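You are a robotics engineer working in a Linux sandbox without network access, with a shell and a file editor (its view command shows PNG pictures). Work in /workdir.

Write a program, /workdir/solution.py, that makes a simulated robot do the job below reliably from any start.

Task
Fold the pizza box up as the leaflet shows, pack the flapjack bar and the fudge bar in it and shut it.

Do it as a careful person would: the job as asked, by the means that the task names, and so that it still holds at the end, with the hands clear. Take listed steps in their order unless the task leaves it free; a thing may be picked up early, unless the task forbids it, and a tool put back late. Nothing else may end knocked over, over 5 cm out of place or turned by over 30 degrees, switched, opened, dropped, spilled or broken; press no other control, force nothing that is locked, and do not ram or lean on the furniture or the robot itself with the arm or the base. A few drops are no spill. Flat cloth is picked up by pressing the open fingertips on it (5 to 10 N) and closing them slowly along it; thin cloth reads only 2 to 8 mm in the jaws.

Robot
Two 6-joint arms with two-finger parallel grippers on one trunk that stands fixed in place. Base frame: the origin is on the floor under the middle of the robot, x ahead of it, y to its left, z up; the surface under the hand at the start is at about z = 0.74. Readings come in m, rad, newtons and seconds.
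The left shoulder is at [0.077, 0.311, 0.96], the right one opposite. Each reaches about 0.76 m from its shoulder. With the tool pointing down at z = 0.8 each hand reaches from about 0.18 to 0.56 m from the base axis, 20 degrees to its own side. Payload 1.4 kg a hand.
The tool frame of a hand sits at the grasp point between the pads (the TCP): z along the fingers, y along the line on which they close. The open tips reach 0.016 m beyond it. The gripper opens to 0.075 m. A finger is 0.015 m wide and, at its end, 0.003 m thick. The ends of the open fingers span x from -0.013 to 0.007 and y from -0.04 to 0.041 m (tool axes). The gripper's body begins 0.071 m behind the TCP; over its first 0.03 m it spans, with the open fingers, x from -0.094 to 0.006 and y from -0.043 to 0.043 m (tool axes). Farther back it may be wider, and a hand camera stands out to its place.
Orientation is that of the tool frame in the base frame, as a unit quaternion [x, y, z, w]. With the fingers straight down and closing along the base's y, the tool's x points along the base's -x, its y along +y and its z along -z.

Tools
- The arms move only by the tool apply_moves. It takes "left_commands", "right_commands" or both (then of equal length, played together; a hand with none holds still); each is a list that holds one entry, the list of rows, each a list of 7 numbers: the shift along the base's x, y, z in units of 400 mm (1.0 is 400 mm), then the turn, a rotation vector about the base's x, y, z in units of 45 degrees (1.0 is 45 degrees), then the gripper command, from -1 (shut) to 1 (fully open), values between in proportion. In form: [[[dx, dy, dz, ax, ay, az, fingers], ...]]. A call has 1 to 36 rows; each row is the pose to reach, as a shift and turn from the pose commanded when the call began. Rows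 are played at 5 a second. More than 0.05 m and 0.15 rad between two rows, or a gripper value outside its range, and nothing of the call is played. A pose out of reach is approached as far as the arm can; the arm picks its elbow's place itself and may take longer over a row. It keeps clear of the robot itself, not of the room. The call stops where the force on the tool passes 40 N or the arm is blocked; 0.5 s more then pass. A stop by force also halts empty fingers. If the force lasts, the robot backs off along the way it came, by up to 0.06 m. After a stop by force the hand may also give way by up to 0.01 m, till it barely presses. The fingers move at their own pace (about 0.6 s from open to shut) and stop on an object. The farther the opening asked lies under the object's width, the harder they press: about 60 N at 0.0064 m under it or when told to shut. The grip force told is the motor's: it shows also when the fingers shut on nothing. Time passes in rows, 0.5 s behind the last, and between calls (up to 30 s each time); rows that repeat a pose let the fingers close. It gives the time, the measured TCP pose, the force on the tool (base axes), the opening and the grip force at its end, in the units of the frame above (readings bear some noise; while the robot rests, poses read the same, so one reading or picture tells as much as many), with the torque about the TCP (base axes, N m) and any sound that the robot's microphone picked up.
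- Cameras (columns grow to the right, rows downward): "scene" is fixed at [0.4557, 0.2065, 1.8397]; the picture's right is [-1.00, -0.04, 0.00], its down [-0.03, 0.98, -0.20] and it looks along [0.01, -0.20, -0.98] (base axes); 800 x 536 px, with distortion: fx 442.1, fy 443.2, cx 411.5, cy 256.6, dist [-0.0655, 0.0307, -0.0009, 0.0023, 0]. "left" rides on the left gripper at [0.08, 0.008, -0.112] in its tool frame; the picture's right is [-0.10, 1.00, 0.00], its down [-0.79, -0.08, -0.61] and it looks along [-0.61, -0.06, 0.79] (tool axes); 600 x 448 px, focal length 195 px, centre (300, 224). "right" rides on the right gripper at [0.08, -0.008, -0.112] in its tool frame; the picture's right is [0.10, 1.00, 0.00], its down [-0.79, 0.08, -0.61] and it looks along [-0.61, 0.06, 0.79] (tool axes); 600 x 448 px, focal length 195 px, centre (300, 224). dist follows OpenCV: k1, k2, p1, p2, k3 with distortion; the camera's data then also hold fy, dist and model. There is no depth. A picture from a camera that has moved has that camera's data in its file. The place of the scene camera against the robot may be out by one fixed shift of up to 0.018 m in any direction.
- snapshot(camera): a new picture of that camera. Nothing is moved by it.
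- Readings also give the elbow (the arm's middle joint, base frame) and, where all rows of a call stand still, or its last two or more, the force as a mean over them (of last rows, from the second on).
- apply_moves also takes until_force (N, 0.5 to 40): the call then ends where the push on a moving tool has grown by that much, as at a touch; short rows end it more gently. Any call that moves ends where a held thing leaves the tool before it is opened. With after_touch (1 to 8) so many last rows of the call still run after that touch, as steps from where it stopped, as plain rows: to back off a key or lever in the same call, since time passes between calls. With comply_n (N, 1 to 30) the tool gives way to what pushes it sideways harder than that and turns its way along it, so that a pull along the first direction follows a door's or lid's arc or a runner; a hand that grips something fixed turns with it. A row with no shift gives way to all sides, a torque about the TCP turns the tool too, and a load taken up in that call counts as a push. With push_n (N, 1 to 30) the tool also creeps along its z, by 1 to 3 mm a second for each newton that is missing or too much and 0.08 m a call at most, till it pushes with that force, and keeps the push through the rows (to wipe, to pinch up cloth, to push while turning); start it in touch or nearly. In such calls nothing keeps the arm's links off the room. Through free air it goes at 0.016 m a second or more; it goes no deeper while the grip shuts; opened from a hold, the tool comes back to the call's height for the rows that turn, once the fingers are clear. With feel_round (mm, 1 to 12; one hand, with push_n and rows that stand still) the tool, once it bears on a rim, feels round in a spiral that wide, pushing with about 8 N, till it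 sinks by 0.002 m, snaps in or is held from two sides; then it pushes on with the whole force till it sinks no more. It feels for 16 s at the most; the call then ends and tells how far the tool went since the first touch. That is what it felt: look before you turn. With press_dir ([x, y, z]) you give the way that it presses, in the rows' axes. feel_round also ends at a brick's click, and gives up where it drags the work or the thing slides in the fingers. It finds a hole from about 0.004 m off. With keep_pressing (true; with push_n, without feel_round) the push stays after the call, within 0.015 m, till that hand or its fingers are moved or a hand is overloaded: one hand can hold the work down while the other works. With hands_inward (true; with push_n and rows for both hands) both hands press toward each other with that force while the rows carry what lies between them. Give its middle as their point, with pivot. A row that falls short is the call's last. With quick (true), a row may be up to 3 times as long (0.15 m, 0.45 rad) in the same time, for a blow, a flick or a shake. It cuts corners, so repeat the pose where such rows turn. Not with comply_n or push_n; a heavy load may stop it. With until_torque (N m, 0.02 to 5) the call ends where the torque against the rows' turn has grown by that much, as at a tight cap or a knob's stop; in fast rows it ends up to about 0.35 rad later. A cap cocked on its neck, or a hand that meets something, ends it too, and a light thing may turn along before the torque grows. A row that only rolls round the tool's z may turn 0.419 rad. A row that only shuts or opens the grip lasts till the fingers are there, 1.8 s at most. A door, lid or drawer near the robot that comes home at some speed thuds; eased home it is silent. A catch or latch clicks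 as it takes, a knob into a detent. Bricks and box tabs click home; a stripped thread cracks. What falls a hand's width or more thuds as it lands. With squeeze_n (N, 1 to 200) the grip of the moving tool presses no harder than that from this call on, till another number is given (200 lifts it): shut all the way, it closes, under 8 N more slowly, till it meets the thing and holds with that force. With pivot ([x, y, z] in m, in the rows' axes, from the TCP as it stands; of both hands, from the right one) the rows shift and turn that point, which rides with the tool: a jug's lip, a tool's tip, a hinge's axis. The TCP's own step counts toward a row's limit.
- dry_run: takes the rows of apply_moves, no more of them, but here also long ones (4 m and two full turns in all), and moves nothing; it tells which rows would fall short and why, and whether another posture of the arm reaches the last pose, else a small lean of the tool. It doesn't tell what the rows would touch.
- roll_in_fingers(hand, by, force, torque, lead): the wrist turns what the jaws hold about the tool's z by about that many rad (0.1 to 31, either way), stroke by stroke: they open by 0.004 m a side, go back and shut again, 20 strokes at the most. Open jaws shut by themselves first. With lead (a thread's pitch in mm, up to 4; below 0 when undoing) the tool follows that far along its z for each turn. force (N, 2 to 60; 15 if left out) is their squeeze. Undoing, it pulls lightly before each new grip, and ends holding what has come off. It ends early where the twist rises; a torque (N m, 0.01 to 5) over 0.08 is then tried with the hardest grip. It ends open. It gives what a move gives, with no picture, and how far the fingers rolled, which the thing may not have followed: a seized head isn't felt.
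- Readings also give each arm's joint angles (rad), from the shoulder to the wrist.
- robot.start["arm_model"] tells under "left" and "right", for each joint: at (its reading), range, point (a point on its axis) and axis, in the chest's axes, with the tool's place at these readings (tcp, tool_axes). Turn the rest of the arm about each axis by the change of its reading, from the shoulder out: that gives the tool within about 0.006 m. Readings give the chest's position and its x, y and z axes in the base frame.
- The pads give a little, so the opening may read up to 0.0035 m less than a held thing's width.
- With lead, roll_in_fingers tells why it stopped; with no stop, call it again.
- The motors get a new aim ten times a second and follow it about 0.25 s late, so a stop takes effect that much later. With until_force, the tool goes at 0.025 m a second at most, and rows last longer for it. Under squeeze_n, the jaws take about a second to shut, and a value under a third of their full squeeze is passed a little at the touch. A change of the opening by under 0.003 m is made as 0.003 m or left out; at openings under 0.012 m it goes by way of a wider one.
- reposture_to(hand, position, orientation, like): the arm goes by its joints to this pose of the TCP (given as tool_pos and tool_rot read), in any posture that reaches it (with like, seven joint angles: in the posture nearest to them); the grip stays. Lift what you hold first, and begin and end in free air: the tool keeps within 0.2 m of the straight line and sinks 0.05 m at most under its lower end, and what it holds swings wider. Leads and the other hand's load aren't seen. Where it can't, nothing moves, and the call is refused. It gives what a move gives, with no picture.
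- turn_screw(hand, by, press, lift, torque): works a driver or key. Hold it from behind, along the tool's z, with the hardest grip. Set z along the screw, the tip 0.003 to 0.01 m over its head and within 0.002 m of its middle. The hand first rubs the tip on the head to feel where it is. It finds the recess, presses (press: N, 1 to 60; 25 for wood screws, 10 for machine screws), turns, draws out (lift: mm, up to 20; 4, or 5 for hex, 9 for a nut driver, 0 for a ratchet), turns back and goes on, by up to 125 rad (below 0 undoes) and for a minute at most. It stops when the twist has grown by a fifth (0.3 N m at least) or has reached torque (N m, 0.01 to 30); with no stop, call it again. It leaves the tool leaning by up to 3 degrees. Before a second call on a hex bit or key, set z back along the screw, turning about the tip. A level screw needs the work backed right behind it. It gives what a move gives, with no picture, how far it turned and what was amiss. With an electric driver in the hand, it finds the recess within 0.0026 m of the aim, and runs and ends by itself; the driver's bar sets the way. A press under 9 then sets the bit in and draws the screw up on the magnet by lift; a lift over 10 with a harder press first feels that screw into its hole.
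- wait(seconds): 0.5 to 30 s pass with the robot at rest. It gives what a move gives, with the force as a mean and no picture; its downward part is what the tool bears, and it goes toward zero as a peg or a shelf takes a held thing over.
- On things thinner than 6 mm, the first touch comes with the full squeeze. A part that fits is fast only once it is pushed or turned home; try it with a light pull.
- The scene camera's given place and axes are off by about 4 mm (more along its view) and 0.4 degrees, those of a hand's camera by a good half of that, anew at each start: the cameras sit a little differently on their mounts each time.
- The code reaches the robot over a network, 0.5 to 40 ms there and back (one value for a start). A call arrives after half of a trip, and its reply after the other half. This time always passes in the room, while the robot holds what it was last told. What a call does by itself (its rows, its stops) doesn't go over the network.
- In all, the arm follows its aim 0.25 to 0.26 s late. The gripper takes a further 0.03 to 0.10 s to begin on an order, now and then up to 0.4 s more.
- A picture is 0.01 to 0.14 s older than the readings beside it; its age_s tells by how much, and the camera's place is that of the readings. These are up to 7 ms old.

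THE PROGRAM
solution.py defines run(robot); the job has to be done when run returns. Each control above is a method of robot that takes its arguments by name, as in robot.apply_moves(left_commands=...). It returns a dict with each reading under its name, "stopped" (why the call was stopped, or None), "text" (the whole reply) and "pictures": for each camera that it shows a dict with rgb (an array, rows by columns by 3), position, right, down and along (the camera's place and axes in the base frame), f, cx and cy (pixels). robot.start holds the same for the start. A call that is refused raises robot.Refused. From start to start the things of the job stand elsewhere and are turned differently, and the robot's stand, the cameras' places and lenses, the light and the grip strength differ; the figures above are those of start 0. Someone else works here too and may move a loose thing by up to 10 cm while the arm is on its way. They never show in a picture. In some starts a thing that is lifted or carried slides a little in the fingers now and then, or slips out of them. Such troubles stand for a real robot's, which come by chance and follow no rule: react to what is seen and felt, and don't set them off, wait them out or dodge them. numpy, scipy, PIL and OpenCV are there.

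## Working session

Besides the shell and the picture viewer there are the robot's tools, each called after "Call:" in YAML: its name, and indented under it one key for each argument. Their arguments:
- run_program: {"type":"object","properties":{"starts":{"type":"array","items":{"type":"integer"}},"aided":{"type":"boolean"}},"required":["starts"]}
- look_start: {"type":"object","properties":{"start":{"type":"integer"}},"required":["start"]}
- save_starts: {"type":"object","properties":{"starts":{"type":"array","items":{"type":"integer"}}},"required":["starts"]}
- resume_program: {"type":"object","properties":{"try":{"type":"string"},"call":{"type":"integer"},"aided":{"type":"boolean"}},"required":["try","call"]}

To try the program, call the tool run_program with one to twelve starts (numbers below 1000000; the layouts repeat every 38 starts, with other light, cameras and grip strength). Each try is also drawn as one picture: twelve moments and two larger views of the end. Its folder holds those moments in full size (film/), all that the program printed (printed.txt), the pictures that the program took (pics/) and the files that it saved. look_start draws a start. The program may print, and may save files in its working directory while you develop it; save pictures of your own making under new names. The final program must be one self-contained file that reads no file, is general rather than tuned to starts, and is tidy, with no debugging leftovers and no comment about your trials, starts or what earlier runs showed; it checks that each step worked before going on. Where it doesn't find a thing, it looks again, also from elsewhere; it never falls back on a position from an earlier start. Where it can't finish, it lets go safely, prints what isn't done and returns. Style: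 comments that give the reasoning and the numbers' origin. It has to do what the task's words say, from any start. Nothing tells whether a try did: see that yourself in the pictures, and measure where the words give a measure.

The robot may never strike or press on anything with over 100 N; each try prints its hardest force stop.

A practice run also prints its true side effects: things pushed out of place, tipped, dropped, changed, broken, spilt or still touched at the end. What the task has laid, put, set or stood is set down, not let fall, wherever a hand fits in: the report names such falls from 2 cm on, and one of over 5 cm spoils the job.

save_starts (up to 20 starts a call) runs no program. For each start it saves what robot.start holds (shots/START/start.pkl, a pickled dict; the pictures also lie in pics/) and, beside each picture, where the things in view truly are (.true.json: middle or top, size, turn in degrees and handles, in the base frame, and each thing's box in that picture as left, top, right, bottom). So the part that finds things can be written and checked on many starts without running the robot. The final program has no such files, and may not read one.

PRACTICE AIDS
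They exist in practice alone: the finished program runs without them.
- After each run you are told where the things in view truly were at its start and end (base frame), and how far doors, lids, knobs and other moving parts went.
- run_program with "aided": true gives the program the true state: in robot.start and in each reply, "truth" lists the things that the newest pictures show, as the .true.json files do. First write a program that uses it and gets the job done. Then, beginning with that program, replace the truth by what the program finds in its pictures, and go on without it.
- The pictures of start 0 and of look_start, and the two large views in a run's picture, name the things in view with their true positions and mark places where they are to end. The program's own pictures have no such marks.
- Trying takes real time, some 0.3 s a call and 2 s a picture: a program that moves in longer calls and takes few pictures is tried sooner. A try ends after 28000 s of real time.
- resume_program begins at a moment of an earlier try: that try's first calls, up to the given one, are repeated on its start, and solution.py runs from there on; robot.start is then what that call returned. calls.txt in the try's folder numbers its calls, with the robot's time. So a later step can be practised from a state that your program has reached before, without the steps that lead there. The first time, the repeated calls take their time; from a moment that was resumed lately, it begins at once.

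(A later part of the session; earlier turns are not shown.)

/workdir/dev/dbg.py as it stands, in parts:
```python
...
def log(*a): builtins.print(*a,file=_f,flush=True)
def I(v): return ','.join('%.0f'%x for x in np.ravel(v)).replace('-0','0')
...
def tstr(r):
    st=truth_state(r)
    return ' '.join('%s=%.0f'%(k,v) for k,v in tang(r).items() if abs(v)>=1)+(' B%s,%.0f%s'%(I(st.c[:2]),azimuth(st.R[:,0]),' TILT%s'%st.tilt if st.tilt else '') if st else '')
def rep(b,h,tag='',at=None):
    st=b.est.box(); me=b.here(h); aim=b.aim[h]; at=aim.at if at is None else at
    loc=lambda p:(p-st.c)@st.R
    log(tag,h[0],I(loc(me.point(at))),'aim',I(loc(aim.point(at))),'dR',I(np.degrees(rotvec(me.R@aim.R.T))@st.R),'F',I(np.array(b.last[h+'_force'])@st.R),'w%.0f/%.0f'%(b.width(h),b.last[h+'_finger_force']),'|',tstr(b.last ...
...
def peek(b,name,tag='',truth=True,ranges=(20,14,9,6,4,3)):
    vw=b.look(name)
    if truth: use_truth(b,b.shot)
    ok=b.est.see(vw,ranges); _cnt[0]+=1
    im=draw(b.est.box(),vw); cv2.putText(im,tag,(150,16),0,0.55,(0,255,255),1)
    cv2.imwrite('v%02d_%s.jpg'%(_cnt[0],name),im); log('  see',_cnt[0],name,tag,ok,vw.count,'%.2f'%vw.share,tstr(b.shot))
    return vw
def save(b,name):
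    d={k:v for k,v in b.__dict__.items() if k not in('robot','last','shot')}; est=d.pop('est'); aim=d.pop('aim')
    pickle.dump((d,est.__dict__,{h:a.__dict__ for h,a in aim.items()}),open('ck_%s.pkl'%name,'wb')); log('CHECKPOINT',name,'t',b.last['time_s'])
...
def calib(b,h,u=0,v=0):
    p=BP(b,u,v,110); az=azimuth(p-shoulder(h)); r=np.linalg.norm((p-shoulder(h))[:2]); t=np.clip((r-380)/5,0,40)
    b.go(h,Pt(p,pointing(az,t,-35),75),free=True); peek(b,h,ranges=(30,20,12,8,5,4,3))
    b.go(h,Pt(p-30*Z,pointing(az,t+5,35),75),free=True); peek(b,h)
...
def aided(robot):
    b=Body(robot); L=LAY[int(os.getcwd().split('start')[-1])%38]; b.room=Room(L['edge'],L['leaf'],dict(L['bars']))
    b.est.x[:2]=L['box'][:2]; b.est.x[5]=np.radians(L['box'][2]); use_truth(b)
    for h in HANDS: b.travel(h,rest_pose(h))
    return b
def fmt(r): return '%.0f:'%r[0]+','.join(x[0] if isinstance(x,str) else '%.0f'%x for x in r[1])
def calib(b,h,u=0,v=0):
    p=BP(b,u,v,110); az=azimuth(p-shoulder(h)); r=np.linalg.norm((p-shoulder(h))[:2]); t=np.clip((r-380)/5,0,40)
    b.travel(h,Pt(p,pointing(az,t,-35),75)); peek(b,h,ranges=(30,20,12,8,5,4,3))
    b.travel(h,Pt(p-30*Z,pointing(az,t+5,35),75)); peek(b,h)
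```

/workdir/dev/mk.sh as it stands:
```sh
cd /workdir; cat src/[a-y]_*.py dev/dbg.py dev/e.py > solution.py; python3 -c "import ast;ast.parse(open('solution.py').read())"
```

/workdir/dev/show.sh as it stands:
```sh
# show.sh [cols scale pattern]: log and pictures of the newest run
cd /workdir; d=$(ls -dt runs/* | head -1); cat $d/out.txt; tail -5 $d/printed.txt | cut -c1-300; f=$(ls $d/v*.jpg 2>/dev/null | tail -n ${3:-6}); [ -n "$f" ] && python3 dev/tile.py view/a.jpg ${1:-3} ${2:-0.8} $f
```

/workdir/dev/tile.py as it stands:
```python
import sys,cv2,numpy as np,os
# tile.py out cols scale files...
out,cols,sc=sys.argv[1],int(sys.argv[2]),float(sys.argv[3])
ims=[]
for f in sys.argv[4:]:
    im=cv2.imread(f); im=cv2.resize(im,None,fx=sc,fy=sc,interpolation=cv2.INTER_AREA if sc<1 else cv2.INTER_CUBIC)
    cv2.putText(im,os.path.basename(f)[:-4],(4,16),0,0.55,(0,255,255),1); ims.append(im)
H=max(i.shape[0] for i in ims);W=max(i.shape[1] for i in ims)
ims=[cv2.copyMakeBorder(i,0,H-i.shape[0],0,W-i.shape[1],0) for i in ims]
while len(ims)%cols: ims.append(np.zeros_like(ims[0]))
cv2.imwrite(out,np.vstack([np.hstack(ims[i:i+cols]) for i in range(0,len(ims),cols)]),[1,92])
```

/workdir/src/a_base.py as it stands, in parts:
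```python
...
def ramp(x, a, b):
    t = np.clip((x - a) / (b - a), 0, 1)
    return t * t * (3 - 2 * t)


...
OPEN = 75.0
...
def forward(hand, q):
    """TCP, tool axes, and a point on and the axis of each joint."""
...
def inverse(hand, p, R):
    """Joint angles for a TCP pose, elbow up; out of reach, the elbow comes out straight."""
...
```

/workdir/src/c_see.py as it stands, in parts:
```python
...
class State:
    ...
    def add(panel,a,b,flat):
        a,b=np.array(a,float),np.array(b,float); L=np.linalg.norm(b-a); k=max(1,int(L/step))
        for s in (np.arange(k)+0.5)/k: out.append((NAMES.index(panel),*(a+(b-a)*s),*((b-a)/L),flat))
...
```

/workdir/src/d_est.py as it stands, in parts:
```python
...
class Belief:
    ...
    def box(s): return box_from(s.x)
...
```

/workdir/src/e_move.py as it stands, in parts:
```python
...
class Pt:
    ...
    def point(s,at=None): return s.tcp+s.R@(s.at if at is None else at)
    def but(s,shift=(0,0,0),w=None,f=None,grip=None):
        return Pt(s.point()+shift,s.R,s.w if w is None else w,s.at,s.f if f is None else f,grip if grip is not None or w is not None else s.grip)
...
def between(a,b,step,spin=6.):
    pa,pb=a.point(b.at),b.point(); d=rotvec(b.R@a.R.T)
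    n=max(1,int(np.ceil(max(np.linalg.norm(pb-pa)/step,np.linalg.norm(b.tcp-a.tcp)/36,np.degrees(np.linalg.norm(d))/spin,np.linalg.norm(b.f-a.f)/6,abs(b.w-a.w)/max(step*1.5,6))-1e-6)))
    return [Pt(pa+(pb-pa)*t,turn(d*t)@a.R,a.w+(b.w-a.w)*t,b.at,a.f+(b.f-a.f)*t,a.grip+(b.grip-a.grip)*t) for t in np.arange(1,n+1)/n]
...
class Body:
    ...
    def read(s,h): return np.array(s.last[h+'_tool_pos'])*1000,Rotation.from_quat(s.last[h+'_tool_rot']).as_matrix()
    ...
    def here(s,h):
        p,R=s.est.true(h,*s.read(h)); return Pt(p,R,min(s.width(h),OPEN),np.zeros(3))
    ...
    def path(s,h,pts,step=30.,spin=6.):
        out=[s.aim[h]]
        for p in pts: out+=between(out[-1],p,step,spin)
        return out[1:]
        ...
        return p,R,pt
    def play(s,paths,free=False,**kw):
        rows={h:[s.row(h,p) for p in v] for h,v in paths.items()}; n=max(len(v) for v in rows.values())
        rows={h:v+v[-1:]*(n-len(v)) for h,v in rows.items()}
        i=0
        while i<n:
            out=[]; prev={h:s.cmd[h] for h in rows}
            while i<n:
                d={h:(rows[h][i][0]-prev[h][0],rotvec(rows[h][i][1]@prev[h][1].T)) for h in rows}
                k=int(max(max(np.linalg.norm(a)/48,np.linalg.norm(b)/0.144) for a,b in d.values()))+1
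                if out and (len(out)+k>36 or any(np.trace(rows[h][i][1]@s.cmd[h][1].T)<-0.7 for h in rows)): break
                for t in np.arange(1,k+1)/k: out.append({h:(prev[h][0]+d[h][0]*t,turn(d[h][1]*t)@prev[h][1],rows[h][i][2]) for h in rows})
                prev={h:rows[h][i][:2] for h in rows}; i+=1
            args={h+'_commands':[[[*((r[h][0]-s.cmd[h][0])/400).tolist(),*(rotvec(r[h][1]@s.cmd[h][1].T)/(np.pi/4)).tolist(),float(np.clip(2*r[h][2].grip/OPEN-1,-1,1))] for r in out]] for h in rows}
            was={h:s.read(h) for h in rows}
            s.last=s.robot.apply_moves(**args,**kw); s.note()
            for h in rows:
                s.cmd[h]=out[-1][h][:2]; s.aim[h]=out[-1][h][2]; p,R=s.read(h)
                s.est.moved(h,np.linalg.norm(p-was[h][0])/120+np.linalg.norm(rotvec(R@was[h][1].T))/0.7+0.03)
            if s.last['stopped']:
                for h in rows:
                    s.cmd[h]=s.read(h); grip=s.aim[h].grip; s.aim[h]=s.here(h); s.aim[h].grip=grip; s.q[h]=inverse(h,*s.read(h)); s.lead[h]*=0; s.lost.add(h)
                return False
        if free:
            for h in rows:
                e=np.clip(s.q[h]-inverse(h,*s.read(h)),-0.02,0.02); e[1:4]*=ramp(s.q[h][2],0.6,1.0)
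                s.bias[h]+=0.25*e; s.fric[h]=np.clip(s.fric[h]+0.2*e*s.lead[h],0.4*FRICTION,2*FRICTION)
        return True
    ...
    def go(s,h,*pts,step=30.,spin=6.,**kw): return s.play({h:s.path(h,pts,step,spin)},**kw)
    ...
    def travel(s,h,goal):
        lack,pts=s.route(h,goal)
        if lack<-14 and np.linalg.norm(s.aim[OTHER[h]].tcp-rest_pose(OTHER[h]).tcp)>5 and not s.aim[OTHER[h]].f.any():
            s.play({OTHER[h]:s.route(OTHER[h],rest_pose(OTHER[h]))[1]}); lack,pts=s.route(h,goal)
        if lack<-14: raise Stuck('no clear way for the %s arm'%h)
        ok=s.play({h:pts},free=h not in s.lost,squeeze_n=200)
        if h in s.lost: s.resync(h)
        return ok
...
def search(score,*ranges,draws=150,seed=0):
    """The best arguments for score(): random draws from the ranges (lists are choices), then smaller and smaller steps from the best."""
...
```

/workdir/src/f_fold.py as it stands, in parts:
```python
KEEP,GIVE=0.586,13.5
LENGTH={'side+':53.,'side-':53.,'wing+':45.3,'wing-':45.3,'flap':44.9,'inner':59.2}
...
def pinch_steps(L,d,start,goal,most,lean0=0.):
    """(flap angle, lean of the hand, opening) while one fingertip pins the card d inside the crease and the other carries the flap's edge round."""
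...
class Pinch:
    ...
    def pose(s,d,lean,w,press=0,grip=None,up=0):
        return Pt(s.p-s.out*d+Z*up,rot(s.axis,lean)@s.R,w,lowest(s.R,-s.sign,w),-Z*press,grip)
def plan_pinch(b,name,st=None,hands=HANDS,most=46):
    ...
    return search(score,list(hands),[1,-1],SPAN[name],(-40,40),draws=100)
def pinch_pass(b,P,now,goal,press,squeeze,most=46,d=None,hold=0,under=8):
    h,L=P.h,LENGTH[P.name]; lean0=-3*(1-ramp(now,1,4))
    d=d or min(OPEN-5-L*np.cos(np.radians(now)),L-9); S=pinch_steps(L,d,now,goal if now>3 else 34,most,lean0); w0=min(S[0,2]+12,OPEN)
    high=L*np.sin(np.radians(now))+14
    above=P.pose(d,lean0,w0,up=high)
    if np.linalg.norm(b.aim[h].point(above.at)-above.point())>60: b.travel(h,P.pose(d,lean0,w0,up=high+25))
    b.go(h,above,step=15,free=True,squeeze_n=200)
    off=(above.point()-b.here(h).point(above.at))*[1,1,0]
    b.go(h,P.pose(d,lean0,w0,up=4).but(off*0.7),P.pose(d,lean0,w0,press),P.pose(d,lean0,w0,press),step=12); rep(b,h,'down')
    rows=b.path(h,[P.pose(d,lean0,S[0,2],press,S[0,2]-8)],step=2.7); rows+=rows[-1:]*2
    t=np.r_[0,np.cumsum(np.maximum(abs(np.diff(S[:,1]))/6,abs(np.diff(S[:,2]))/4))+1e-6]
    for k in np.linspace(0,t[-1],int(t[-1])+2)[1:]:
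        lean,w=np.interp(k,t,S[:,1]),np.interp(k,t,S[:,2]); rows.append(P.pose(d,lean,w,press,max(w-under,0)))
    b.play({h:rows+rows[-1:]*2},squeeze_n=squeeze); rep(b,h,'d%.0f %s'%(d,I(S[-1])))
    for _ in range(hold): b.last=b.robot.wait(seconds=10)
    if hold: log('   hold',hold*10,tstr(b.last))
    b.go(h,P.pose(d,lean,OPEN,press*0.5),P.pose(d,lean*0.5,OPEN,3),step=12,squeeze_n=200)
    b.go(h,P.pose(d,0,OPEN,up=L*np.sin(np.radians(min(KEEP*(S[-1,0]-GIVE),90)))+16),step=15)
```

Call:
run_program:
  starts: [2]
  aided: true

```text
start 2: the program ran to its end; ended at 750 s after 143 calls; force stops 3, the hardest at 40 N; side effects: none; picture: runs/024_start2/film.png
truly, at the start (base frame, m): pizza box middle [0.393, -0.017, 0.741], turned 131.0 degrees; flapjack bar middle [0.594, 0.215, 0.748], turned -124.0 degrees; pizza box inside top [0.392, -0.018, 0.743], turned 131.0 degrees; fudge bar middle [0.683, 0.07, 0.748], turned 73.0 degrees; pizza box back wall middle [0.304, -0.095, 0.741], turned to -0.0 degrees (shut 90.0, open 0.0); pizza box left back ear middle [0.379, -0.179, 0.741], turned to 0.0 degrees (shut 90.0, open 0.0); pizza box lid middle [0.219, -0.169, 0.741], turned to 0.0 degrees (shut 90.0, open 0.0); pizza box right back ear middle [0.23, -0.009, 0.741], turned to 0.0 degrees (shut 90.0, open 0.0); pizza box left lid wing middle [0.284, -0.249, 0.741], turned to 0.0 degrees (shut 90.0, open 0.0); pizza box right lid wing middle [0.149, -0.094, 0.741], turned to 0.0 degrees (shut 90.0, open 0.0); pizza box left side middle [0.467, -0.102, 0.741], turned to -0.0 degrees (shut 90.0, open 0.0); pizza box right side middle [0.318, 0.068, 0.741], turned to -0.0 degrees (shut 90.0, open 0.0); pizza box lid flap middle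 [0.138, -0.241, 0.741], turned to 0.0 degrees (shut 90.0, open 0.0); pizza box front wall middle [0.482, 0.061, 0.741], turned to -0.0 degrees (shut 90.0, open 0.0); pizza box left front ear middle [0.556, -0.024, 0.741], turned to -0.0 degrees (shut 90.0, open 0.0); pizza box right front ear middle [0.407, 0.146, 0.741], turned to -0.0 degrees (shut 90.0, open 0.0)
truly, at the end (base frame, m): pizza box middle [0.397, -0.032, 0.742], turned 131.0 degrees; flapjack bar middle [0.594, 0.215, 0.748], turned -124.0 degrees; pizza box inside top [0.396, -0.033, 0.743], turned 131.0 degrees; fudge bar middle [0.683, 0.07, 0.748], turned 73.0 degrees; pizza box right side middle [0.336, 0.039, 0.767], turned to 73.0 degrees (shut 90.0, open 0.0); pizza box right front ear middle [0.425, 0.116, 0.767], turned to 0.1 degrees (shut 90.0, open 0.0); pizza box right back ear middle [0.247, -0.038, 0.767], turned to 0.1 degrees (shut 90.0, open 0.0); pizza box front wall middle [0.487, 0.045, 0.742], turned to 0.2 degrees (shut 90.0, open 0.0); pizza box back wall middle [0.308, -0.11, 0.742], turned to 0.0 degrees (shut 90.0, open 0.0); pizza box wall top middle [0.509, 0.065, 0.742], turned to -0.0 degrees (shut 90.0, open 0.0); pizza box left side middle [0.463, -0.108, 0.764], turned to 58.2 degrees (shut 90.0, open 0.0); pizza box inner wall middle [0.532, 0.084, 0.742], turned to -0.0 degrees (shut 90.0, open 0.0); pizza box left front ear middle [0.552, -0.031, 0.764], turned to 0.0 degrees (shut 90.0, open 0.0); pizza box left back ear middle [0.374, -0.185, 0.764], turned to 0.0 degrees (shut 90.0, open 0.0); pizza box right lid wing middle [0.153, -0.108, 0.742], turned to 0.0 degrees (shut 90.0, open 0.0); pizza box lid middle [0.223, -0.184, 0.742], turned to -0.0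 degrees (shut 90.0, open 0.0)
truly, parts that move: pizza box back wall turns from 90 (shut) to 0 (open) degrees: -0 at the start, -0 to 0.3 on the way, 0 at the end; pizza box left back ear turns from 90 (shut) to 0 (open) degrees: 0 at the start, 0 to 0 on the way, 0 at the end; pizza box lid turns from 90 (shut) to 0 (open) degrees: 0 at the start, -0.4 to 0 on the way, -0 at the end; pizza box right back ear turns from 90 (shut) to 0 (open) degrees: 0 at the start, 0 to 0.1 on the way, 0.1 at the end; pizza box left lid wing turns from 90 (shut) to 0 (open) degrees: 0 at the start, 0 to 0 on the way, 0 at the end; pizza box right lid wing turns from 90 (shut) to 0 (open) degrees: 0 at the start, 0 to 0 on the way, 0 at the end; pizza box left side turns from 90 (shut) to 0 (open) degrees: -0 at the start, -0 to 100.9 on the way, 58.2 at the end; pizza box right side turns from 90 (shut) to 0 (open) degrees: -0 at the start, -0 to 123.5 on the way, 73 at the end
```

```bash
cd /workdir; sh dev/show.sh 3 0.7 6 | grep -v '^down' | sed 's/aim.* w/w/'
```

```text
  see 1 right  True 218 0.79  B393,-17,41
  see 2 right  True 240 0.89  B393,-17,41
side- 13:r,-1,2,-0
  see 3 right  True 208 0.75  B393,-17,41
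d17 34,23,67 r -1,-67,0 w60/0 | side-=6 B394,-18,41
  see 4 right  True 172 0.68 side-=6 B394,-18,41
   !! stopped in row 4 (right hand): the force on the tool passed its limit at 40 N (the readings are from after the stop); the commanded pose is now the measured one []
d17 58,40,63 r -5,-74,-1 w55/0 | side-=27 B393,-17,41
  see 5 right  True 168 0.82 side-=23 B392,-16,41
d25 93,46,54 r -2,-63,1 w53/0 | side-=84 B391,-16,41
  see 6 right  True 275 0.83 side-=40 B391,-16,42
d25 105,27,34 r -1,-64,2 w34/0 | side-=99 B392,-16,41
   hold 10 side-=99 B392,-16,41
  see 7 right  True 270 0.81 side-=58 B392,-16,41
d25 105,27,34 r 2,-62,2 w33/0 | side-=100 B392,-17,41
   hold 20 side-=101 B392,-17,41
  see 8 right  True 265 0.81 side-=59 B392,-17,41
   !! stopped in row 7 (right hand): the force on the tool passed its limit at 40 N (the readings are from after the stop); the commanded pose is now the measured one []
d25 105,27,34 r -2,-63,2 w34/0 | side-=99 B393,-18,41
   hold 60 side-=100 B393,-18,41
  see 9 right  True 265 0.77 side-=59 B393,-18,41
d25 105,27,34 r -1,-63,2 w34/0 | side-=99 B393,-19,41
   hold 180 side-=100 B392,-19,41
  see 10 right  True 263 0.81 side-=59 B392,-19,41
d25 105,27,34 r -4,-61,2 w34/0 | side-=101 B393,-20,41
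   hold 10 side-=101 B393,-20,41
  see 11 right  True 275 0.84 side-=59 B393,-20,41
side+ 13:r,1,1,-0
  see 12 right  True 186 0.79 side-=59 B393,-20,41
d17 34,23,67 r 0,66,-1 w62/6 | side+=31 side-=59 B393,-20,41
  see 13 right  True 142 0.77 side+=11 side-=59 B394,-21,41
d18 58,36,63 r 0,69,-2 w56/4 | side+=52 side-=58 B394,-22,41
  see 14 right  True 161 0.77 side+=23 side-=58 B394,-22,41
   !! stopped in row 6 (right hand): the force on the tool passed its limit at 40 N (the readings are from after the stop); the commanded pose is now the measured one []
d25 93,46,54 r -3,67,-1 w54/2 | side+=64 side-=58 B397,-27,40
   hold 120 side+=64 side-=58 B397,-30,41
  see 15 right  True 268 0.87 side+=34 side-=58 B398,-30,41
d25 125,46,28 r -2,65,-1 w27/0 | side+=117 side-=58 B398,-30,41
  see 16 right  True 287 0.80 side+=60 side-=58 B399,-31,41
d25 125,46,28 r -2,57,-1 w26/0 | side+=123 side-=58 B398,-30,41
   hold 120 side+=124 side-=58 B397,-32,41
  see 17 right  True 298 0.87 side+=73 side-=58 B397,-32,41
side+=73 side-=58 B397,-32,41
side+=73 side-=58 B397,-32,41 1143.345448732376
```

```bash
cd /workdir; stat -c '%y %n' runs/023_start2/{solution.py,v01_right.jpg,v13_right.jpg,film.png} runs/024_start2/{solution.py,v01_right.jpg,v09_right.jpg,v10_right.jpg,v17_right.jpg,film.png}; sed -n 8,30p runs/024_start2/calls.txt | cut -c1-150
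```

```text
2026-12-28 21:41:23.683300929 +0000 runs/023_start2/solution.py
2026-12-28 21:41:31.631525505 +0000 runs/023_start2/v01_right.jpg
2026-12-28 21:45:31.947161614 +0000 runs/023_start2/v13_right.jpg
1970-01-01 00:00:00.000000000 +0000 runs/023_start2/film.png
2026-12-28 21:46:51.927252204 +0000 runs/024_start2/solution.py
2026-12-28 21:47:03.711570892 +0000 runs/024_start2/v01_right.jpg
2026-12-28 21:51:56.609599584 +0000 runs/024_start2/v09_right.jpg
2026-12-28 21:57:29.004096151 +0000 runs/024_start2/v10_right.jpg
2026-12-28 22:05:25.707558678 +0000 runs/024_start2/v17_right.jpg
1970-01-01 00:00:00.000000000 +0000 runs/024_start2/film.png
8 13.6 s snapshot
9 14.6 s apply_moves
10 16.4 s apply_moves
11 18.9 s apply_moves
12 20.2 s apply_moves
13 21.1 s apply_moves
14 21.1 s snapshot
15 22.1 s apply_moves
16 23.6 s apply_moves
17 27.3 s apply_moves
18 29.2 s apply_moves
19 30.6 s apply_moves
20 30.6 s snapshot
21 31.4 s apply_moves
22 33.5 s apply_moves
23 36.6 s apply_moves
24 38.5 s apply_moves
25 39.8 s apply_moves
26 39.8 s snapshot
27 40.6 s apply_moves
28 42.9 s apply_moves
29 46.5 s apply_moves
30 57.0 s wait
```

View /workdir/view/a.jpg

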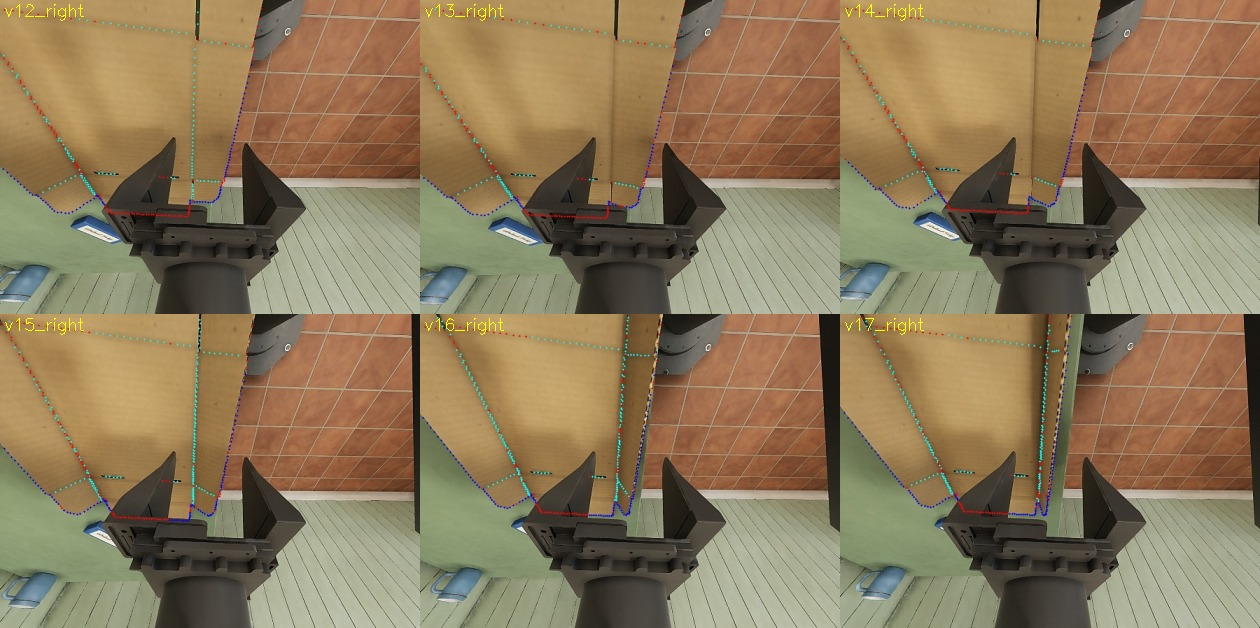

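```bash
cd /workdir; python3 - <<'EOF'
import re
s=open('src/e_move.py').read()
s=s.replace("s.q[h]=inverse(h,*s.read(h)); s.lead[h]*=0; s.lost.add(h)\n                return False","""s.q[h]=inverse(h,*s.read(h)); s.lead[h]*=0
                at=re.search(r'row (\\d+)',s.last['stopped'])
                if not(again and at and 'limit' in s.last['stopped']): return False
                again-=1; i=index[min(int(at.group(1)),len(index))-1]""")
s=s.replace("def play(s,paths,free=False,**kw):","def play(s,paths,free=False,again=0,**kw):")
s=s.replace("out=[]; prev={h:s.cmd[h] for h in rows}","out=[]; index=[]; prev={h:s.cmd[h] for h in rows}")
s=s.replace("prev={h:rows[h][i][:2] for h in rows}; i+=1","prev={h:rows[h][i][:2] for h in rows}; index+=[i]*k; i+=1")
s=s.replace("""        if free:
            for h in rows:
                e=""","""        if free:
            for h in rows:
                if np.linalg.norm(s.read(h)[0]-forward(h,s.q[h])[0])>25: s.lost.add(h); continue
                e=""")
s=s.replace("free=h not in s.lost,","free=True,")
open('src/e_move.py','w').write(s)
s=open('src/a_base.py').read(); open('src/a_base.py','w').write('import re\n\n'+s)
s=open('src/f_fold.py').read()
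s=s[:s.index('def pinch_pass')].replace("KEEP,GIVE=0.586,13.5","KEEP,GIVE=0.65,12.")+'''def pinch_pass(b,P,now,goal,press,squeeze,most=46,hold=0):
    h,L=P.h,LENGTH[P.name]; lean0=-3*(1-ramp(now,1,4))
    d=min(OPEN-5-L*np.cos(np.radians(now)),L-17); S=pinch_steps(L,d,now,goal,most,lean0); w0=min(S[0,2]+14,OPEN)
    high=L*np.sin(np.radians(now))+12
    above=P.pose(d,lean0,w0,up=high)
    if np.linalg.norm(b.aim[h].point(above.at)-above.point())>60: b.travel(h,P.pose(d,lean0,w0,up=high+25))
    b.go(h,above,step=15,free=True,squeeze_n=200)
    off=(above.point()-b.here(h).point(above.at))*[1,1,0]
    rows=b.path(h,[P.pose(d,lean0,w0,up=4).but(off*0.7),P.pose(d,lean0,w0,press)],step=12); rows+=rows[-1:]
    rows+=between(rows[-1],P.pose(d,lean0,S[0,2],press,S[0,2]-8),2.7); rows+=rows[-1:]*2
    t=np.r_[0,np.cumsum(np.maximum(abs(np.diff(S[:,1]))/6,abs(np.diff(S[:,2]))/4))+1e-6]
    for k in np.linspace(0,t[-1],int(t[-1])+2)[1:]:
        th,lean,w=(np.interp(k,t,S[:,i]) for i in range(3)); rows.append(P.pose(d,lean,w,press,max(w-8,0)))
    b.play({h:rows},again=2,squeeze_n=squeeze); rep(b,h,'d%.0f %s'%(d,I(S[-1])))
    if hold: b.last=b.robot.wait(seconds=hold); log('   hold',hold,tstr(b.last))
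    b.go(h,P.pose(d,lean,OPEN,press*0.5),P.pose(d,lean*0.5,OPEN,3),P.pose(d,0,OPEN,up=L*np.sin(np.radians(min(KEEP*(S[-1,0]-GIVE),90)))+14),step=15,spin=8,squeeze_n=200)
'''
open('src/f_fold.py','w').write(s)
EOF
cat > dev/e.py <<'EOF'
def run(robot):
    b=aided(robot); calib(b,'right'); t=time.time()
    for name in('side-','side+'):
        r=plan_pinch(b,name,hands=['right']); log(name,fmt(r)); now=0
        for k in range(6):
            P=Pinch(b.est.box(),name,*r[1])
            if k==0: b.travel(P.h,P.pose(15,0,OPEN,up=30)); peek(b,P.h)
            if now<3: pinch_pass(b,P,now,42,22,12)
            elif now<20: pinch_pass(b,P,now,64,19,10,hold=1)
            else: pinch_pass(b,P,now,145,21,12,hold=3)
            peek(b,P.h); now=b.est.box().ang[name]
            if now>78: break
    log(time.time()-t); save(b,'a')
EOF
sh dev/mk.sh
```

```text
(no output)
```

Call:
run_program:
  starts: [0,9,20,27]
  aided: true

```text
start 0: the program crashed; ended at 134 s after 68 calls; force stops 0; side effects: none; picture: runs/025_start0/film.png
truly, at the start (base frame, m): pizza box middle [0.442, -0.146, 0.741], turned 143.0 degrees; flapjack bar middle [0.533, 0.101, 0.748], turned 121.0 degrees; pizza box inside top [0.441, -0.148, 0.743], turned 143.0 degrees; fudge bar middle [0.609, 0.224, 0.748], turned 173.0 degrees; pizza box right side middle [0.352, -0.077, 0.741], turned to 0.0 degrees (shut 90.0, open 0.0); pizza box right back ear middle [0.281, -0.171, 0.741], turned to 0.0 degrees (shut 90.0, open 0.0); pizza box back wall middle [0.37, -0.24, 0.741], turned to -0.0 degrees (shut 90.0, open 0.0); pizza box right front ear middle [0.424, 0.016, 0.741], turned to -0.0 degrees (shut 90.0, open 0.0); pizza box right lid wing middle [0.218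, -0.27, 0.741], turned to 0.0 degrees (shut 90.0, open 0.0); pizza box lid middle [0.301, -0.33, 0.741], turned to 0.0 degrees (shut 90.0, open 0.0); pizza box front wall middle [0.514, -0.052, 0.741], turned to -0.0 degrees (shut 90.0, open 0.0); pizza box wall top middle [0.532, -0.029, 0.741], turned to -0.0 degrees (shut 90.0, open 0.0); pizza box left back ear middle [0.46, -0.308, 0.741], turned to 0.0 degrees (shut 90.0, open 0.0); pizza box left side middle [0.532, -0.215, 0.741], turned to 0.0 degrees (shut 90.0, open 0.0); pizza box inner wall middle [0.55, -0.005, 0.741], turned to -0.0 degrees (shut 90.0, open 0.0); pizza box left lid wing middle [0.381, -0.395, 0.741], turned to 0.0 degrees (shut 90.0, open 0.0)
truly, at the end (base frame, m): pizza box middle [0.448, -0.169, 0.742], turned 141.0 degrees; flapjack bar middle [0.533, 0.101, 0.748], turned 121.0 degrees; pizza box inside top [0.447, -0.17, 0.743], turned 141.0 degrees; fudge bar middle [0.609, 0.224, 0.748], turned 173.0 degrees; pizza box right side middle [0.377, -0.11, 0.768], turned to 77.5 degrees (shut 90.0, open 0.0); pizza box right front ear middle [0.451, -0.019, 0.767], turned to -1.2 degrees (shut 90.0, open 0.0); pizza box right back ear middle [0.302, -0.2, 0.767], turned to -1.2 degrees (shut 90.0, open 0.0); pizza box front wall middle [0.523, -0.077, 0.742], turned to 0.0 degrees (shut 90.0, open 0.0); pizza box back wall middle [0.373, -0.26, 0.741], turned to -0.0 degrees (shut 90.0, open 0.0); pizza box wall top middle [0.542, -0.054, 0.742], turned to -0.0 degrees (shut 90.0, open 0.0); pizza box inner wall middle [0.561, -0.032, 0.742], turned to -0.0 degrees (shut 90.0, open 0.0); pizza box left side middle [0.535, -0.241, 0.744], turned to 5.4 degrees (shut 90.0, open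 0.0); pizza box left front ear middle [0.61, -0.15, 0.744], turned to -0.0 degrees (shut 90.0, open 0.0); pizza box right lid wing middle [0.219, -0.285, 0.742], turned to 0.0 degrees (shut 90.0, open 0.0); pizza box left back ear middle [0.46, -0.331, 0.744], turned to 0.0 degrees (shut 90.0, open 0.0); pizza box lid middle [0.301, -0.347, 0.741], turned to 0.0 degrees (shut 90.0, open 0.0)
truly, parts that move: pizza box right side turns from 90 (shut) to 0 (open) degrees: 0 at the start, 0 to 134.8 on the way, 77.5 at the end; pizza box right back ear turns from 90 (shut) to 0 (open) degrees: 0 at the start, -2.2 to 0 on the way, -1.2 at the end; pizza box back wall turns from 90 (shut) to 0 (open) degrees: -0 at the start, -0 to -0 on the way, -0 at the end; pizza box right front ear turns from 90 (shut) to 0 (open) degrees: -0 at the start, -2.2 to -0 on the way, -1.2 at the end; pizza box right lid wing turns from 90 (shut) to 0 (open) degrees: 0 at the start, 0 to 0 on the way, 0 at the end; pizza box lid turns from 90 (shut) to 0 (open) degrees: 0 at the start, 0 to 0.1 on the way, 0 at the end; pizza box front wall turns from 90 (shut) to 0 (open) degrees: -0 at the start, -0 to 0.1 on the way, 0 at the end; pizza box wall top turns from 90 (shut) to 0 (open) degrees: -0 at the start, -0 to -0 on the way, -0 at the end
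Traceback (most recent call last):
  File "solution.py", line 859, in run
    log(time.time()-t); save(b,'a')
                        ~~~~^^^^^^^
  File "solution.py", line 815, in save
    pickle.dump((d,est.__dict__,{h:a.__dict__ for h,a in aim.items()}),open('ck_%s.pkl'%name,'wb')); log('CHECKPOINT',name,'t',b.last['time_s'])
    ~~~~~~~~~~~^^^^^^^^^^^^^^^^^^^^^^^^^^^^^^^^^^^^^^^^^^^^^^^^^^^^^^^^^^^^^^^^^^^^^^^^^^^^^^^^^^^^
_pickle.PicklingError: Can't pickle <class '<run_path>.Room'>: import of module '<run_path>' failed

start 9: the program crashed; ended at 123 s after 62 calls; force stops 1, the hardest at 40 N; side effects: none; picture: runs/025_start9/film.png
truly, at the start (base frame, m): pizza box middle [0.403, -0.129, 0.741], turned 116.0 degrees; flapjack bar middle [0.57, 0.179, 0.748], turned 94.0 degrees; pizza box inside top [0.401, -0.129, 0.743], turned 116.0 degrees; fudge bar middle [0.67, 0.077, 0.748], turned 99.0 degrees; pizza box back wall middle [0.296, -0.181, 0.741], turned to -0.0 degrees (shut 90.0, open 0.0); pizza box left back ear middle [0.347, -0.282, 0.741], turned to 0.0 degrees (shut 90.0, open 0.0); pizza box left side middle [0.453, -0.23, 0.741], turned to 0.0 degrees (shut 90.0, open 0.0); pizza box right back ear middle [0.247, -0.079, 0.741], turned to 0.0 degrees (shut 90.0, open 0.0); pizza box right side middle [0.352, -0.027, 0.741], turned to 0.0 degrees (shut 90.0, open 0.0); pizza box lid middle [0.195, -0.231, 0.741], turned to 0.0 degrees (shut 90.0, open 0.0); pizza box left lid wing middle [0.238, -0.325, 0.741], turned to 0.0 degrees (shut 90.0, open 0.0); pizza box front wall middle [0.509, -0.076, 0.741], turned to -0.0 degrees (shut 90.0, open 0.0); pizza box right lid wing middle [0.147, -0.14, 0.741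], turned to 0.0 degrees (shut 90.0, open 0.0); pizza box left front ear middle [0.558, -0.178, 0.741], turned to -0.0 degrees (shut 90.0, open 0.0); pizza box wall top middle [0.535, -0.063, 0.741], turned to -0.0 degrees (shut 90.0, open 0.0); pizza box right front ear middle [0.458, 0.025, 0.741], turned to -0.0 degrees (shut 90.0, open 0.0)
truly, at the end (base frame, m): pizza box middle [0.399, -0.13, 0.742], turned 116.0 degrees; flapjack bar middle [0.57, 0.179, 0.748], turned 94.0 degrees; pizza box inside top [0.397, -0.13, 0.743], turned 116.0 degrees; fudge bar middle [0.67, 0.077, 0.748], turned 99.0 degrees; pizza box right side middle [0.359, -0.048, 0.768], turned to 82.2 degrees (shut 90.0, open 0.0); pizza box right front ear middle [0.465, 0.003, 0.768], turned to -0.5 degrees (shut 90.0, open 0.0); pizza box right back ear middle [0.254, -0.1, 0.768], turned to -0.5 degrees (shut 90.0, open 0.0); pizza box front wall middle [0.505, -0.078, 0.742], turned to 0.2 degrees (shut 90.0, open 0.0); pizza box back wall middle [0.292, -0.181, 0.742], turned to -0.0 degrees (shut 90.0, open 0.0); pizza box left side middle [0.439, -0.212, 0.768], turned to 79.1 degrees (shut 90.0, open 0.0); pizza box wall top middle [0.532, -0.065, 0.742], turned to -0.0 degrees (shut 90.0, open 0.0); pizza box inner wall middle [0.559, -0.052, 0.742], turned to -0.0 degrees (shut 90.0, open 0.0); pizza box left front ear middle [0.544, -0.16, 0.768], turned to 0.5 degrees (shut 90.0, open 0.0); pizza box left back ear middle [0.333, -0.263, 0.768], turned to 0.5 degrees (shut 90.0, open 0.0); pizza box right lid wing middle [0.143, -0.139, 0.742], turned to 0.0 degrees (shut 90.0, open 0.0); pizza box lid middle [0.191, -0.23, 0.741], turned to 0.0 degrees (shut 90.0, open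 0.0)
truly, parts that move: pizza box back wall turns from 90 (shut) to 0 (open) degrees: -0 at the start, -0 to 0.1 on the way, -0 at the end; pizza box left back ear turns from 90 (shut) to 0 (open) degrees: 0 at the start, -11.2 to 0.5 on the way, 0.5 at the end; pizza box left side turns from 90 (shut) to 0 (open) degrees: 0 at the start, 0 to 140.1 on the way, 79.1 at the end; pizza box right back ear turns from 90 (shut) to 0 (open) degrees: 0 at the start, -16.2 to 0 on the way, -0.5 at the end; pizza box right side turns from 90 (shut) to 0 (open) degrees: 0 at the start, 0 to 142.2 on the way, 82.2 at the end; pizza box lid turns from 90 (shut) to 0 (open) degrees: 0 at the start, -0.1 to 0 on the way, 0 at the end; pizza box left lid wing turns from 90 (shut) to 0 (open) degrees: 0 at the start, 0 to 0 on the way, 0 at the end; pizza box front wall turns from 90 (shut) to 0 (open) degrees: -0 at the start, -0 to 0.2 on the way, 0.2 at the end
Traceback (most recent call last):
  File "solution.py", line 859, in run
    log(time.time()-t); save(b,'a')
                        ~~~~^^^^^^^
  File "solution.py", line 815, in save
    pickle.dump((d,est.__dict__,{h:a.__dict__ for h,a in aim.items()}),open('ck_%s.pkl'%name,'wb')); log('CHECKPOINT',name,'t',b.last['time_s'])
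    ~~~~~~~~~~~^^^^^^^^^^^^^^^^^^^^^^^^^^^^^^^^^^^^^^^^^^^^^^^^^^^^^^^^^^^^^^^^^^^^^^^^^^^^^^^^^^^^
_pickle.PicklingError: Can't pickle <class '<run_path>.Room'>: import of module '<run_path>' failed

start 20: the program crashed; ended at 101 s after 60 calls; force stops 2, the hardest at 46 N; side effects: none; picture: runs/025_start20/film.png
truly, at the start (base frame, m): pizza box middle [0.354, -0.17, 0.741], turned 173.0 degrees; flapjack bar middle [0.369, 0.093, 0.748], turned 178.0 degrees; pizza box inside top [0.354, -0.172, 0.743], turned 173.0 degrees; fudge bar middle [0.511, 0.202, 0.748], turned 54.0 degrees; pizza box back wall middle [0.339, -0.287, 0.741], turned to -0.0 degrees (shut 90.0, open 0.0); pizza box right side middle [0.242, -0.156, 0.741], turned to 0.0 degrees (shut 90.0, open 0.0); pizza box right back ear middle [0.227, -0.272, 0.741], turned to 0.0 degrees (shut 90.0, open 0.0); pizza box left side middle [0.466, -0.184, 0.741], turned to 0.0 degrees (shut 90.0, open 0.0); pizza box left back ear middle [0.451, -0.301, 0.741], turned to 0.0 degrees (shut 90.0, open 0.0); pizza box front wall middle [0.369, -0.053, 0.741], turned to -0.0 degrees (shut 90.0, open 0.0); pizza box lid middle [0.325, -0.399, 0.741], turned to 0.0 degrees (shut 90.0, open 0.0); pizza box right front ear middle [0.257, -0.039, 0.741], turned to -0.0 degrees (shut 90.0, open 0.0); pizza box wall top middle [0.373, -0.023, 0.741], turned to -0.0 degrees (shut 90.0, open 0.0); pizza box right lid wing middle [0.222, -0.39, 0.741], turned to 0.0 degrees (shut 90.0, open 0.0); pizza box left front ear middle [0.481, -0.068, 0.741], turned to -0.0 degrees (shut 90.0, open 0.0); pizza box left lid wing middle [0.426, -0.416, 0.741], turned to 0.0 degrees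 (shut 90.0, open 0.0)
truly, at the end (base frame, m): pizza box middle [0.335, -0.164, 0.742], turned 175.0 degrees; flapjack bar middle [0.369, 0.093, 0.748], turned 178.0 degrees; pizza box inside top [0.335, -0.166, 0.743], turned 175.0 degrees; fudge bar middle [0.511, 0.202, 0.748], turned 54.0 degrees; pizza box right front ear middle [0.233, -0.037, 0.742], turned to 0.0 degrees (shut 90.0, open 0.0); pizza box right side middle [0.222, -0.154, 0.742], turned to 0.1 degrees (shut 90.0, open 0.0); pizza box front wall middle [0.346, -0.046, 0.742], turned to 0.0 degrees (shut 90.0, open 0.0); pizza box wall top middle [0.348, -0.017, 0.742], turned to -0.0 degrees (shut 90.0, open 0.0); pizza box inner wall middle [0.351, 0.013, 0.742], turned to -0.0 degrees (shut 90.0, open 0.0); pizza box right back ear middle [0.212, -0.271, 0.742], turned to 0.0 degrees (shut 90.0, open 0.0); pizza box left front ear middle [0.436, -0.055, 0.768], turned to 0.0 degrees (shut 90.0, open 0.0); pizza box left side middle [0.426, -0.172, 0.768], turned to 80.1 degrees (shut 90.0, open 0.0); pizza box back wall middle [0.325, -0.282, 0.741], turned to -0.0 degrees (shut 90.0, open 0.0); pizza box left back ear middle [0.416, -0.289, 0.768], turned to 0.0 degrees (shut 90.0, open 0.0); pizza box right lid wing middle [0.212, -0.389, 0.742], turned to 0.0 degrees (shut 90.0, open 0.0); pizza box lid middle [0.315, -0.395, 0.741], turned to 0.0 degrees (shut 90.0, open 0.0)
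truly, parts that move: pizza box back wall turns from 90 (shut) to 0 (open) degrees: -0 at the start, -0 to -0 on the way, -0 at the end; pizza box right side turns from 90 (shut) to 0 (open) degrees: 0 at the start, 0 to 0.1 on the way, 0.1 at the end; pizza box right back ear turns from 90 (shut) to 0 (open) degrees: 0 at the start, 0 to 0 on the way, 0 at the end; pizza box left side turns from 90 (shut) to 0 (open) degrees: 0 at the start, 0 to 138.9 on the way, 80.1 at the end; pizza box left back ear turns from 90 (shut) to 0 (open) degrees: 0 at the start, -8.7 to 0 on the way, 0 at the end; pizza box front wall turns from 90 (shut) to 0 (open) degrees: -0 at the start, -0 to 0.1 on the way, 0 at the end; pizza box lid turns from 90 (shut) to 0 (open) degrees: 0 at the start, -0.1 to 0 on the way, 0 at the end; pizza box right front ear turns from 90 (shut) to 0 (open) degrees: -0 at the start, -0 to 0.1 on the way, 0 at the end
Traceback (most recent call last):
  File "solution.py", line 859, in run
    log(time.time()-t); save(b,'a')
                        ~~~~^^^^^^^
  File "solution.py", line 815, in save
    pickle.dump((d,est.__dict__,{h:a.__dict__ for h,a in aim.items()}),open('ck_%s.pkl'%name,'wb')); log('CHECKPOINT',name,'t',b.last['time_s'])
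    ~~~~~~~~~~~^^^^^^^^^^^^^^^^^^^^^^^^^^^^^^^^^^^^^^^^^^^^^^^^^^^^^^^^^^^^^^^^^^^^^^^^^^^^^^^^^^^^
_pickle.PicklingError: Can't pickle <class '<run_path>.Room'>: import of module '<run_path>' failed

start 27: the program crashed; ended at 138 s after 68 calls; force stops 0; side effects: none; picture: runs/025_start27/film.png
truly, at the start (base frame, m): pizza box middle [0.403, -0.056, 0.741], turned 145.0 degrees; flapjack bar middle [0.604, 0.123, 0.748], turned 158.0 degrees; pizza box inside top [0.402, -0.058, 0.743], turned 145.0 degrees; fudge bar middle [0.723, 0.187, 0.748], turned 107.0 degrees; pizza box back wall middle [0.334, -0.153, 0.741], turned to -0.0 degrees (shut 90.0, open 0.0); pizza box right back ear middle [0.243, -0.087, 0.741], turned to 0.0 degrees (shut 90.0, open 0.0); pizza box right front ear middle [0.378, 0.105, 0.741], turned to -0.0 degrees (shut 90.0, open 0.0); pizza box right side middle [0.31, 0.009, 0.741], turned to 0.0 degrees (shut 90.0, open 0.0); pizza box left back ear middle [0.427, -0.217, 0.741], turned to 0.0 degrees (shut 90.0, open 0.0); pizza box lid middle [0.269, -0.245, 0.741], turned to 0.0 degrees (shut 90.0, open 0.0); pizza box right lid wing middle [0.183, -0.189, 0.741], turned to 0.0 degrees (shut 90.0, open 0.0); pizza box left side middle [0.495, -0.122, 0.741], turned to 0.0 degrees (shut 90.0, open 0.0); pizza box inner wall middle [0.505, 0.089, 0.741], turned to -0.0 degrees (shut 90.0, open 0.0); pizza box wall top middle [0.488, 0.065, 0.741], turned to -0.0 degrees (shut 90.0, open 0.0); pizza box front wall middle [0.471, 0.04, 0.741], turned to -0.0 degrees (shut 90.0, open 0.0); pizza box left lid wing middle [0.351, -0.307, 0.741], turned to 0.0 degrees (shut 90.0, open 0.0)
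truly, at the end (base frame, m): pizza box middle [0.393, -0.062, 0.742], turned 145.0 degrees; flapjack bar middle [0.604, 0.123, 0.748], turned 158.0 degrees; pizza box inside top [0.392, -0.064, 0.743], turned 145.0 degrees; fudge bar middle [0.723, 0.187, 0.748], turned 107.0 degrees; pizza box right side middle [0.318, -0.01, 0.768], turned to 80.8 degrees (shut 90.0, open 0.0); pizza box right front ear middle [0.386, 0.086, 0.768], turned to -0.2 degrees (shut 90.0, open 0.0); pizza box right back ear middle [0.251, -0.107, 0.768], turned to -0.2 degrees (shut 90.0, open 0.0); pizza box front wall middle [0.46, 0.035, 0.742], turned to 0.1 degrees (shut 90.0, open 0.0); pizza box back wall middle [0.325, -0.159, 0.741], turned to -0.0 degrees (shut 90.0, open 0.0); pizza box wall top middle [0.478, 0.059, 0.742], turned to -0.0 degrees (shut 90.0, open 0.0); pizza box left side middle [0.469, -0.115, 0.767], turned to 77.0 degrees (shut 90.0, open 0.0); pizza box inner wall middle [0.494, 0.083, 0.742], turned to -0.0 degrees (shut 90.0, open 0.0); pizza box left front ear middle [0.536, -0.019, 0.767], turned to -0.6 degrees (shut 90.0, open 0.0); pizza box left back ear middle [0.401, -0.212, 0.767], turned to -0.6 degrees (shut 90.0, open 0.0); pizza box right lid wing middle [0.174, -0.196, 0.742], turned to 0.0 degrees (shut 90.0, open 0.0); pizza box lid middle [0.26, -0.252, 0.741], turned to 0.0 degrees (shut 90.0, open 0.0)
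truly, parts that move: pizza box back wall turns from 90 (shut) to 0 (open) degrees: -0 at the start, -0 to -0 on the way, -0 at the end; pizza box right back ear turns from 90 (shut) to 0 (open) degrees: 0 at the start, -7.4 to 0 on the way, -0.2 at the end; pizza box right front ear turns from 90 (shut) to 0 (open) degrees: -0 at the start, -7.4 to -0 on the way, -0.2 at the end; pizza box right side turns from 90 (shut) to 0 (open) degrees: 0 at the start, 0 to 138.4 on the way, 80.8 at the end; pizza box left back ear turns from 90 (shut) to 0 (open) degrees: 0 at the start, -5.4 to 0 on the way, -0.6 at the end; pizza box lid turns from 90 (shut) to 0 (open) degrees: 0 at the start, 0 to 0 on the way, 0 at the end; pizza box right lid wing turns from 90 (shut) to 0 (open) degrees: 0 at the start, 0 to 0 on the way, 0 at the end; pizza box left side turns from 90 (shut) to 0 (open) degrees: 0 at the start, 0 to 137.3 on the way, 77 at the end
Traceback (most recent call last):
  File "solution.py", line 859, in run
    log(time.time()-t); save(b,'a')
                        ~~~~^^^^^^^
  File "solution.py", line 815, in save
    pickle.dump((d,est.__dict__,{h:a.__dict__ for h,a in aim.items()}),open('ck_%s.pkl'%name,'wb')); log('CHECKPOINT',name,'t',b.last['time_s'])
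    ~~~~~~~~~~~^^^^^^^^^^^^^^^^^^^^^^^^^^^^^^^^^^^^^^^^^^^^^^^^^^^^^^^^^^^^^^^^^^^^^^^^^^^^^^^^^^^^
_pickle.PicklingError: Can't pickle <class '<run_path>.Room'>: import of module '<run_path>' failed
```

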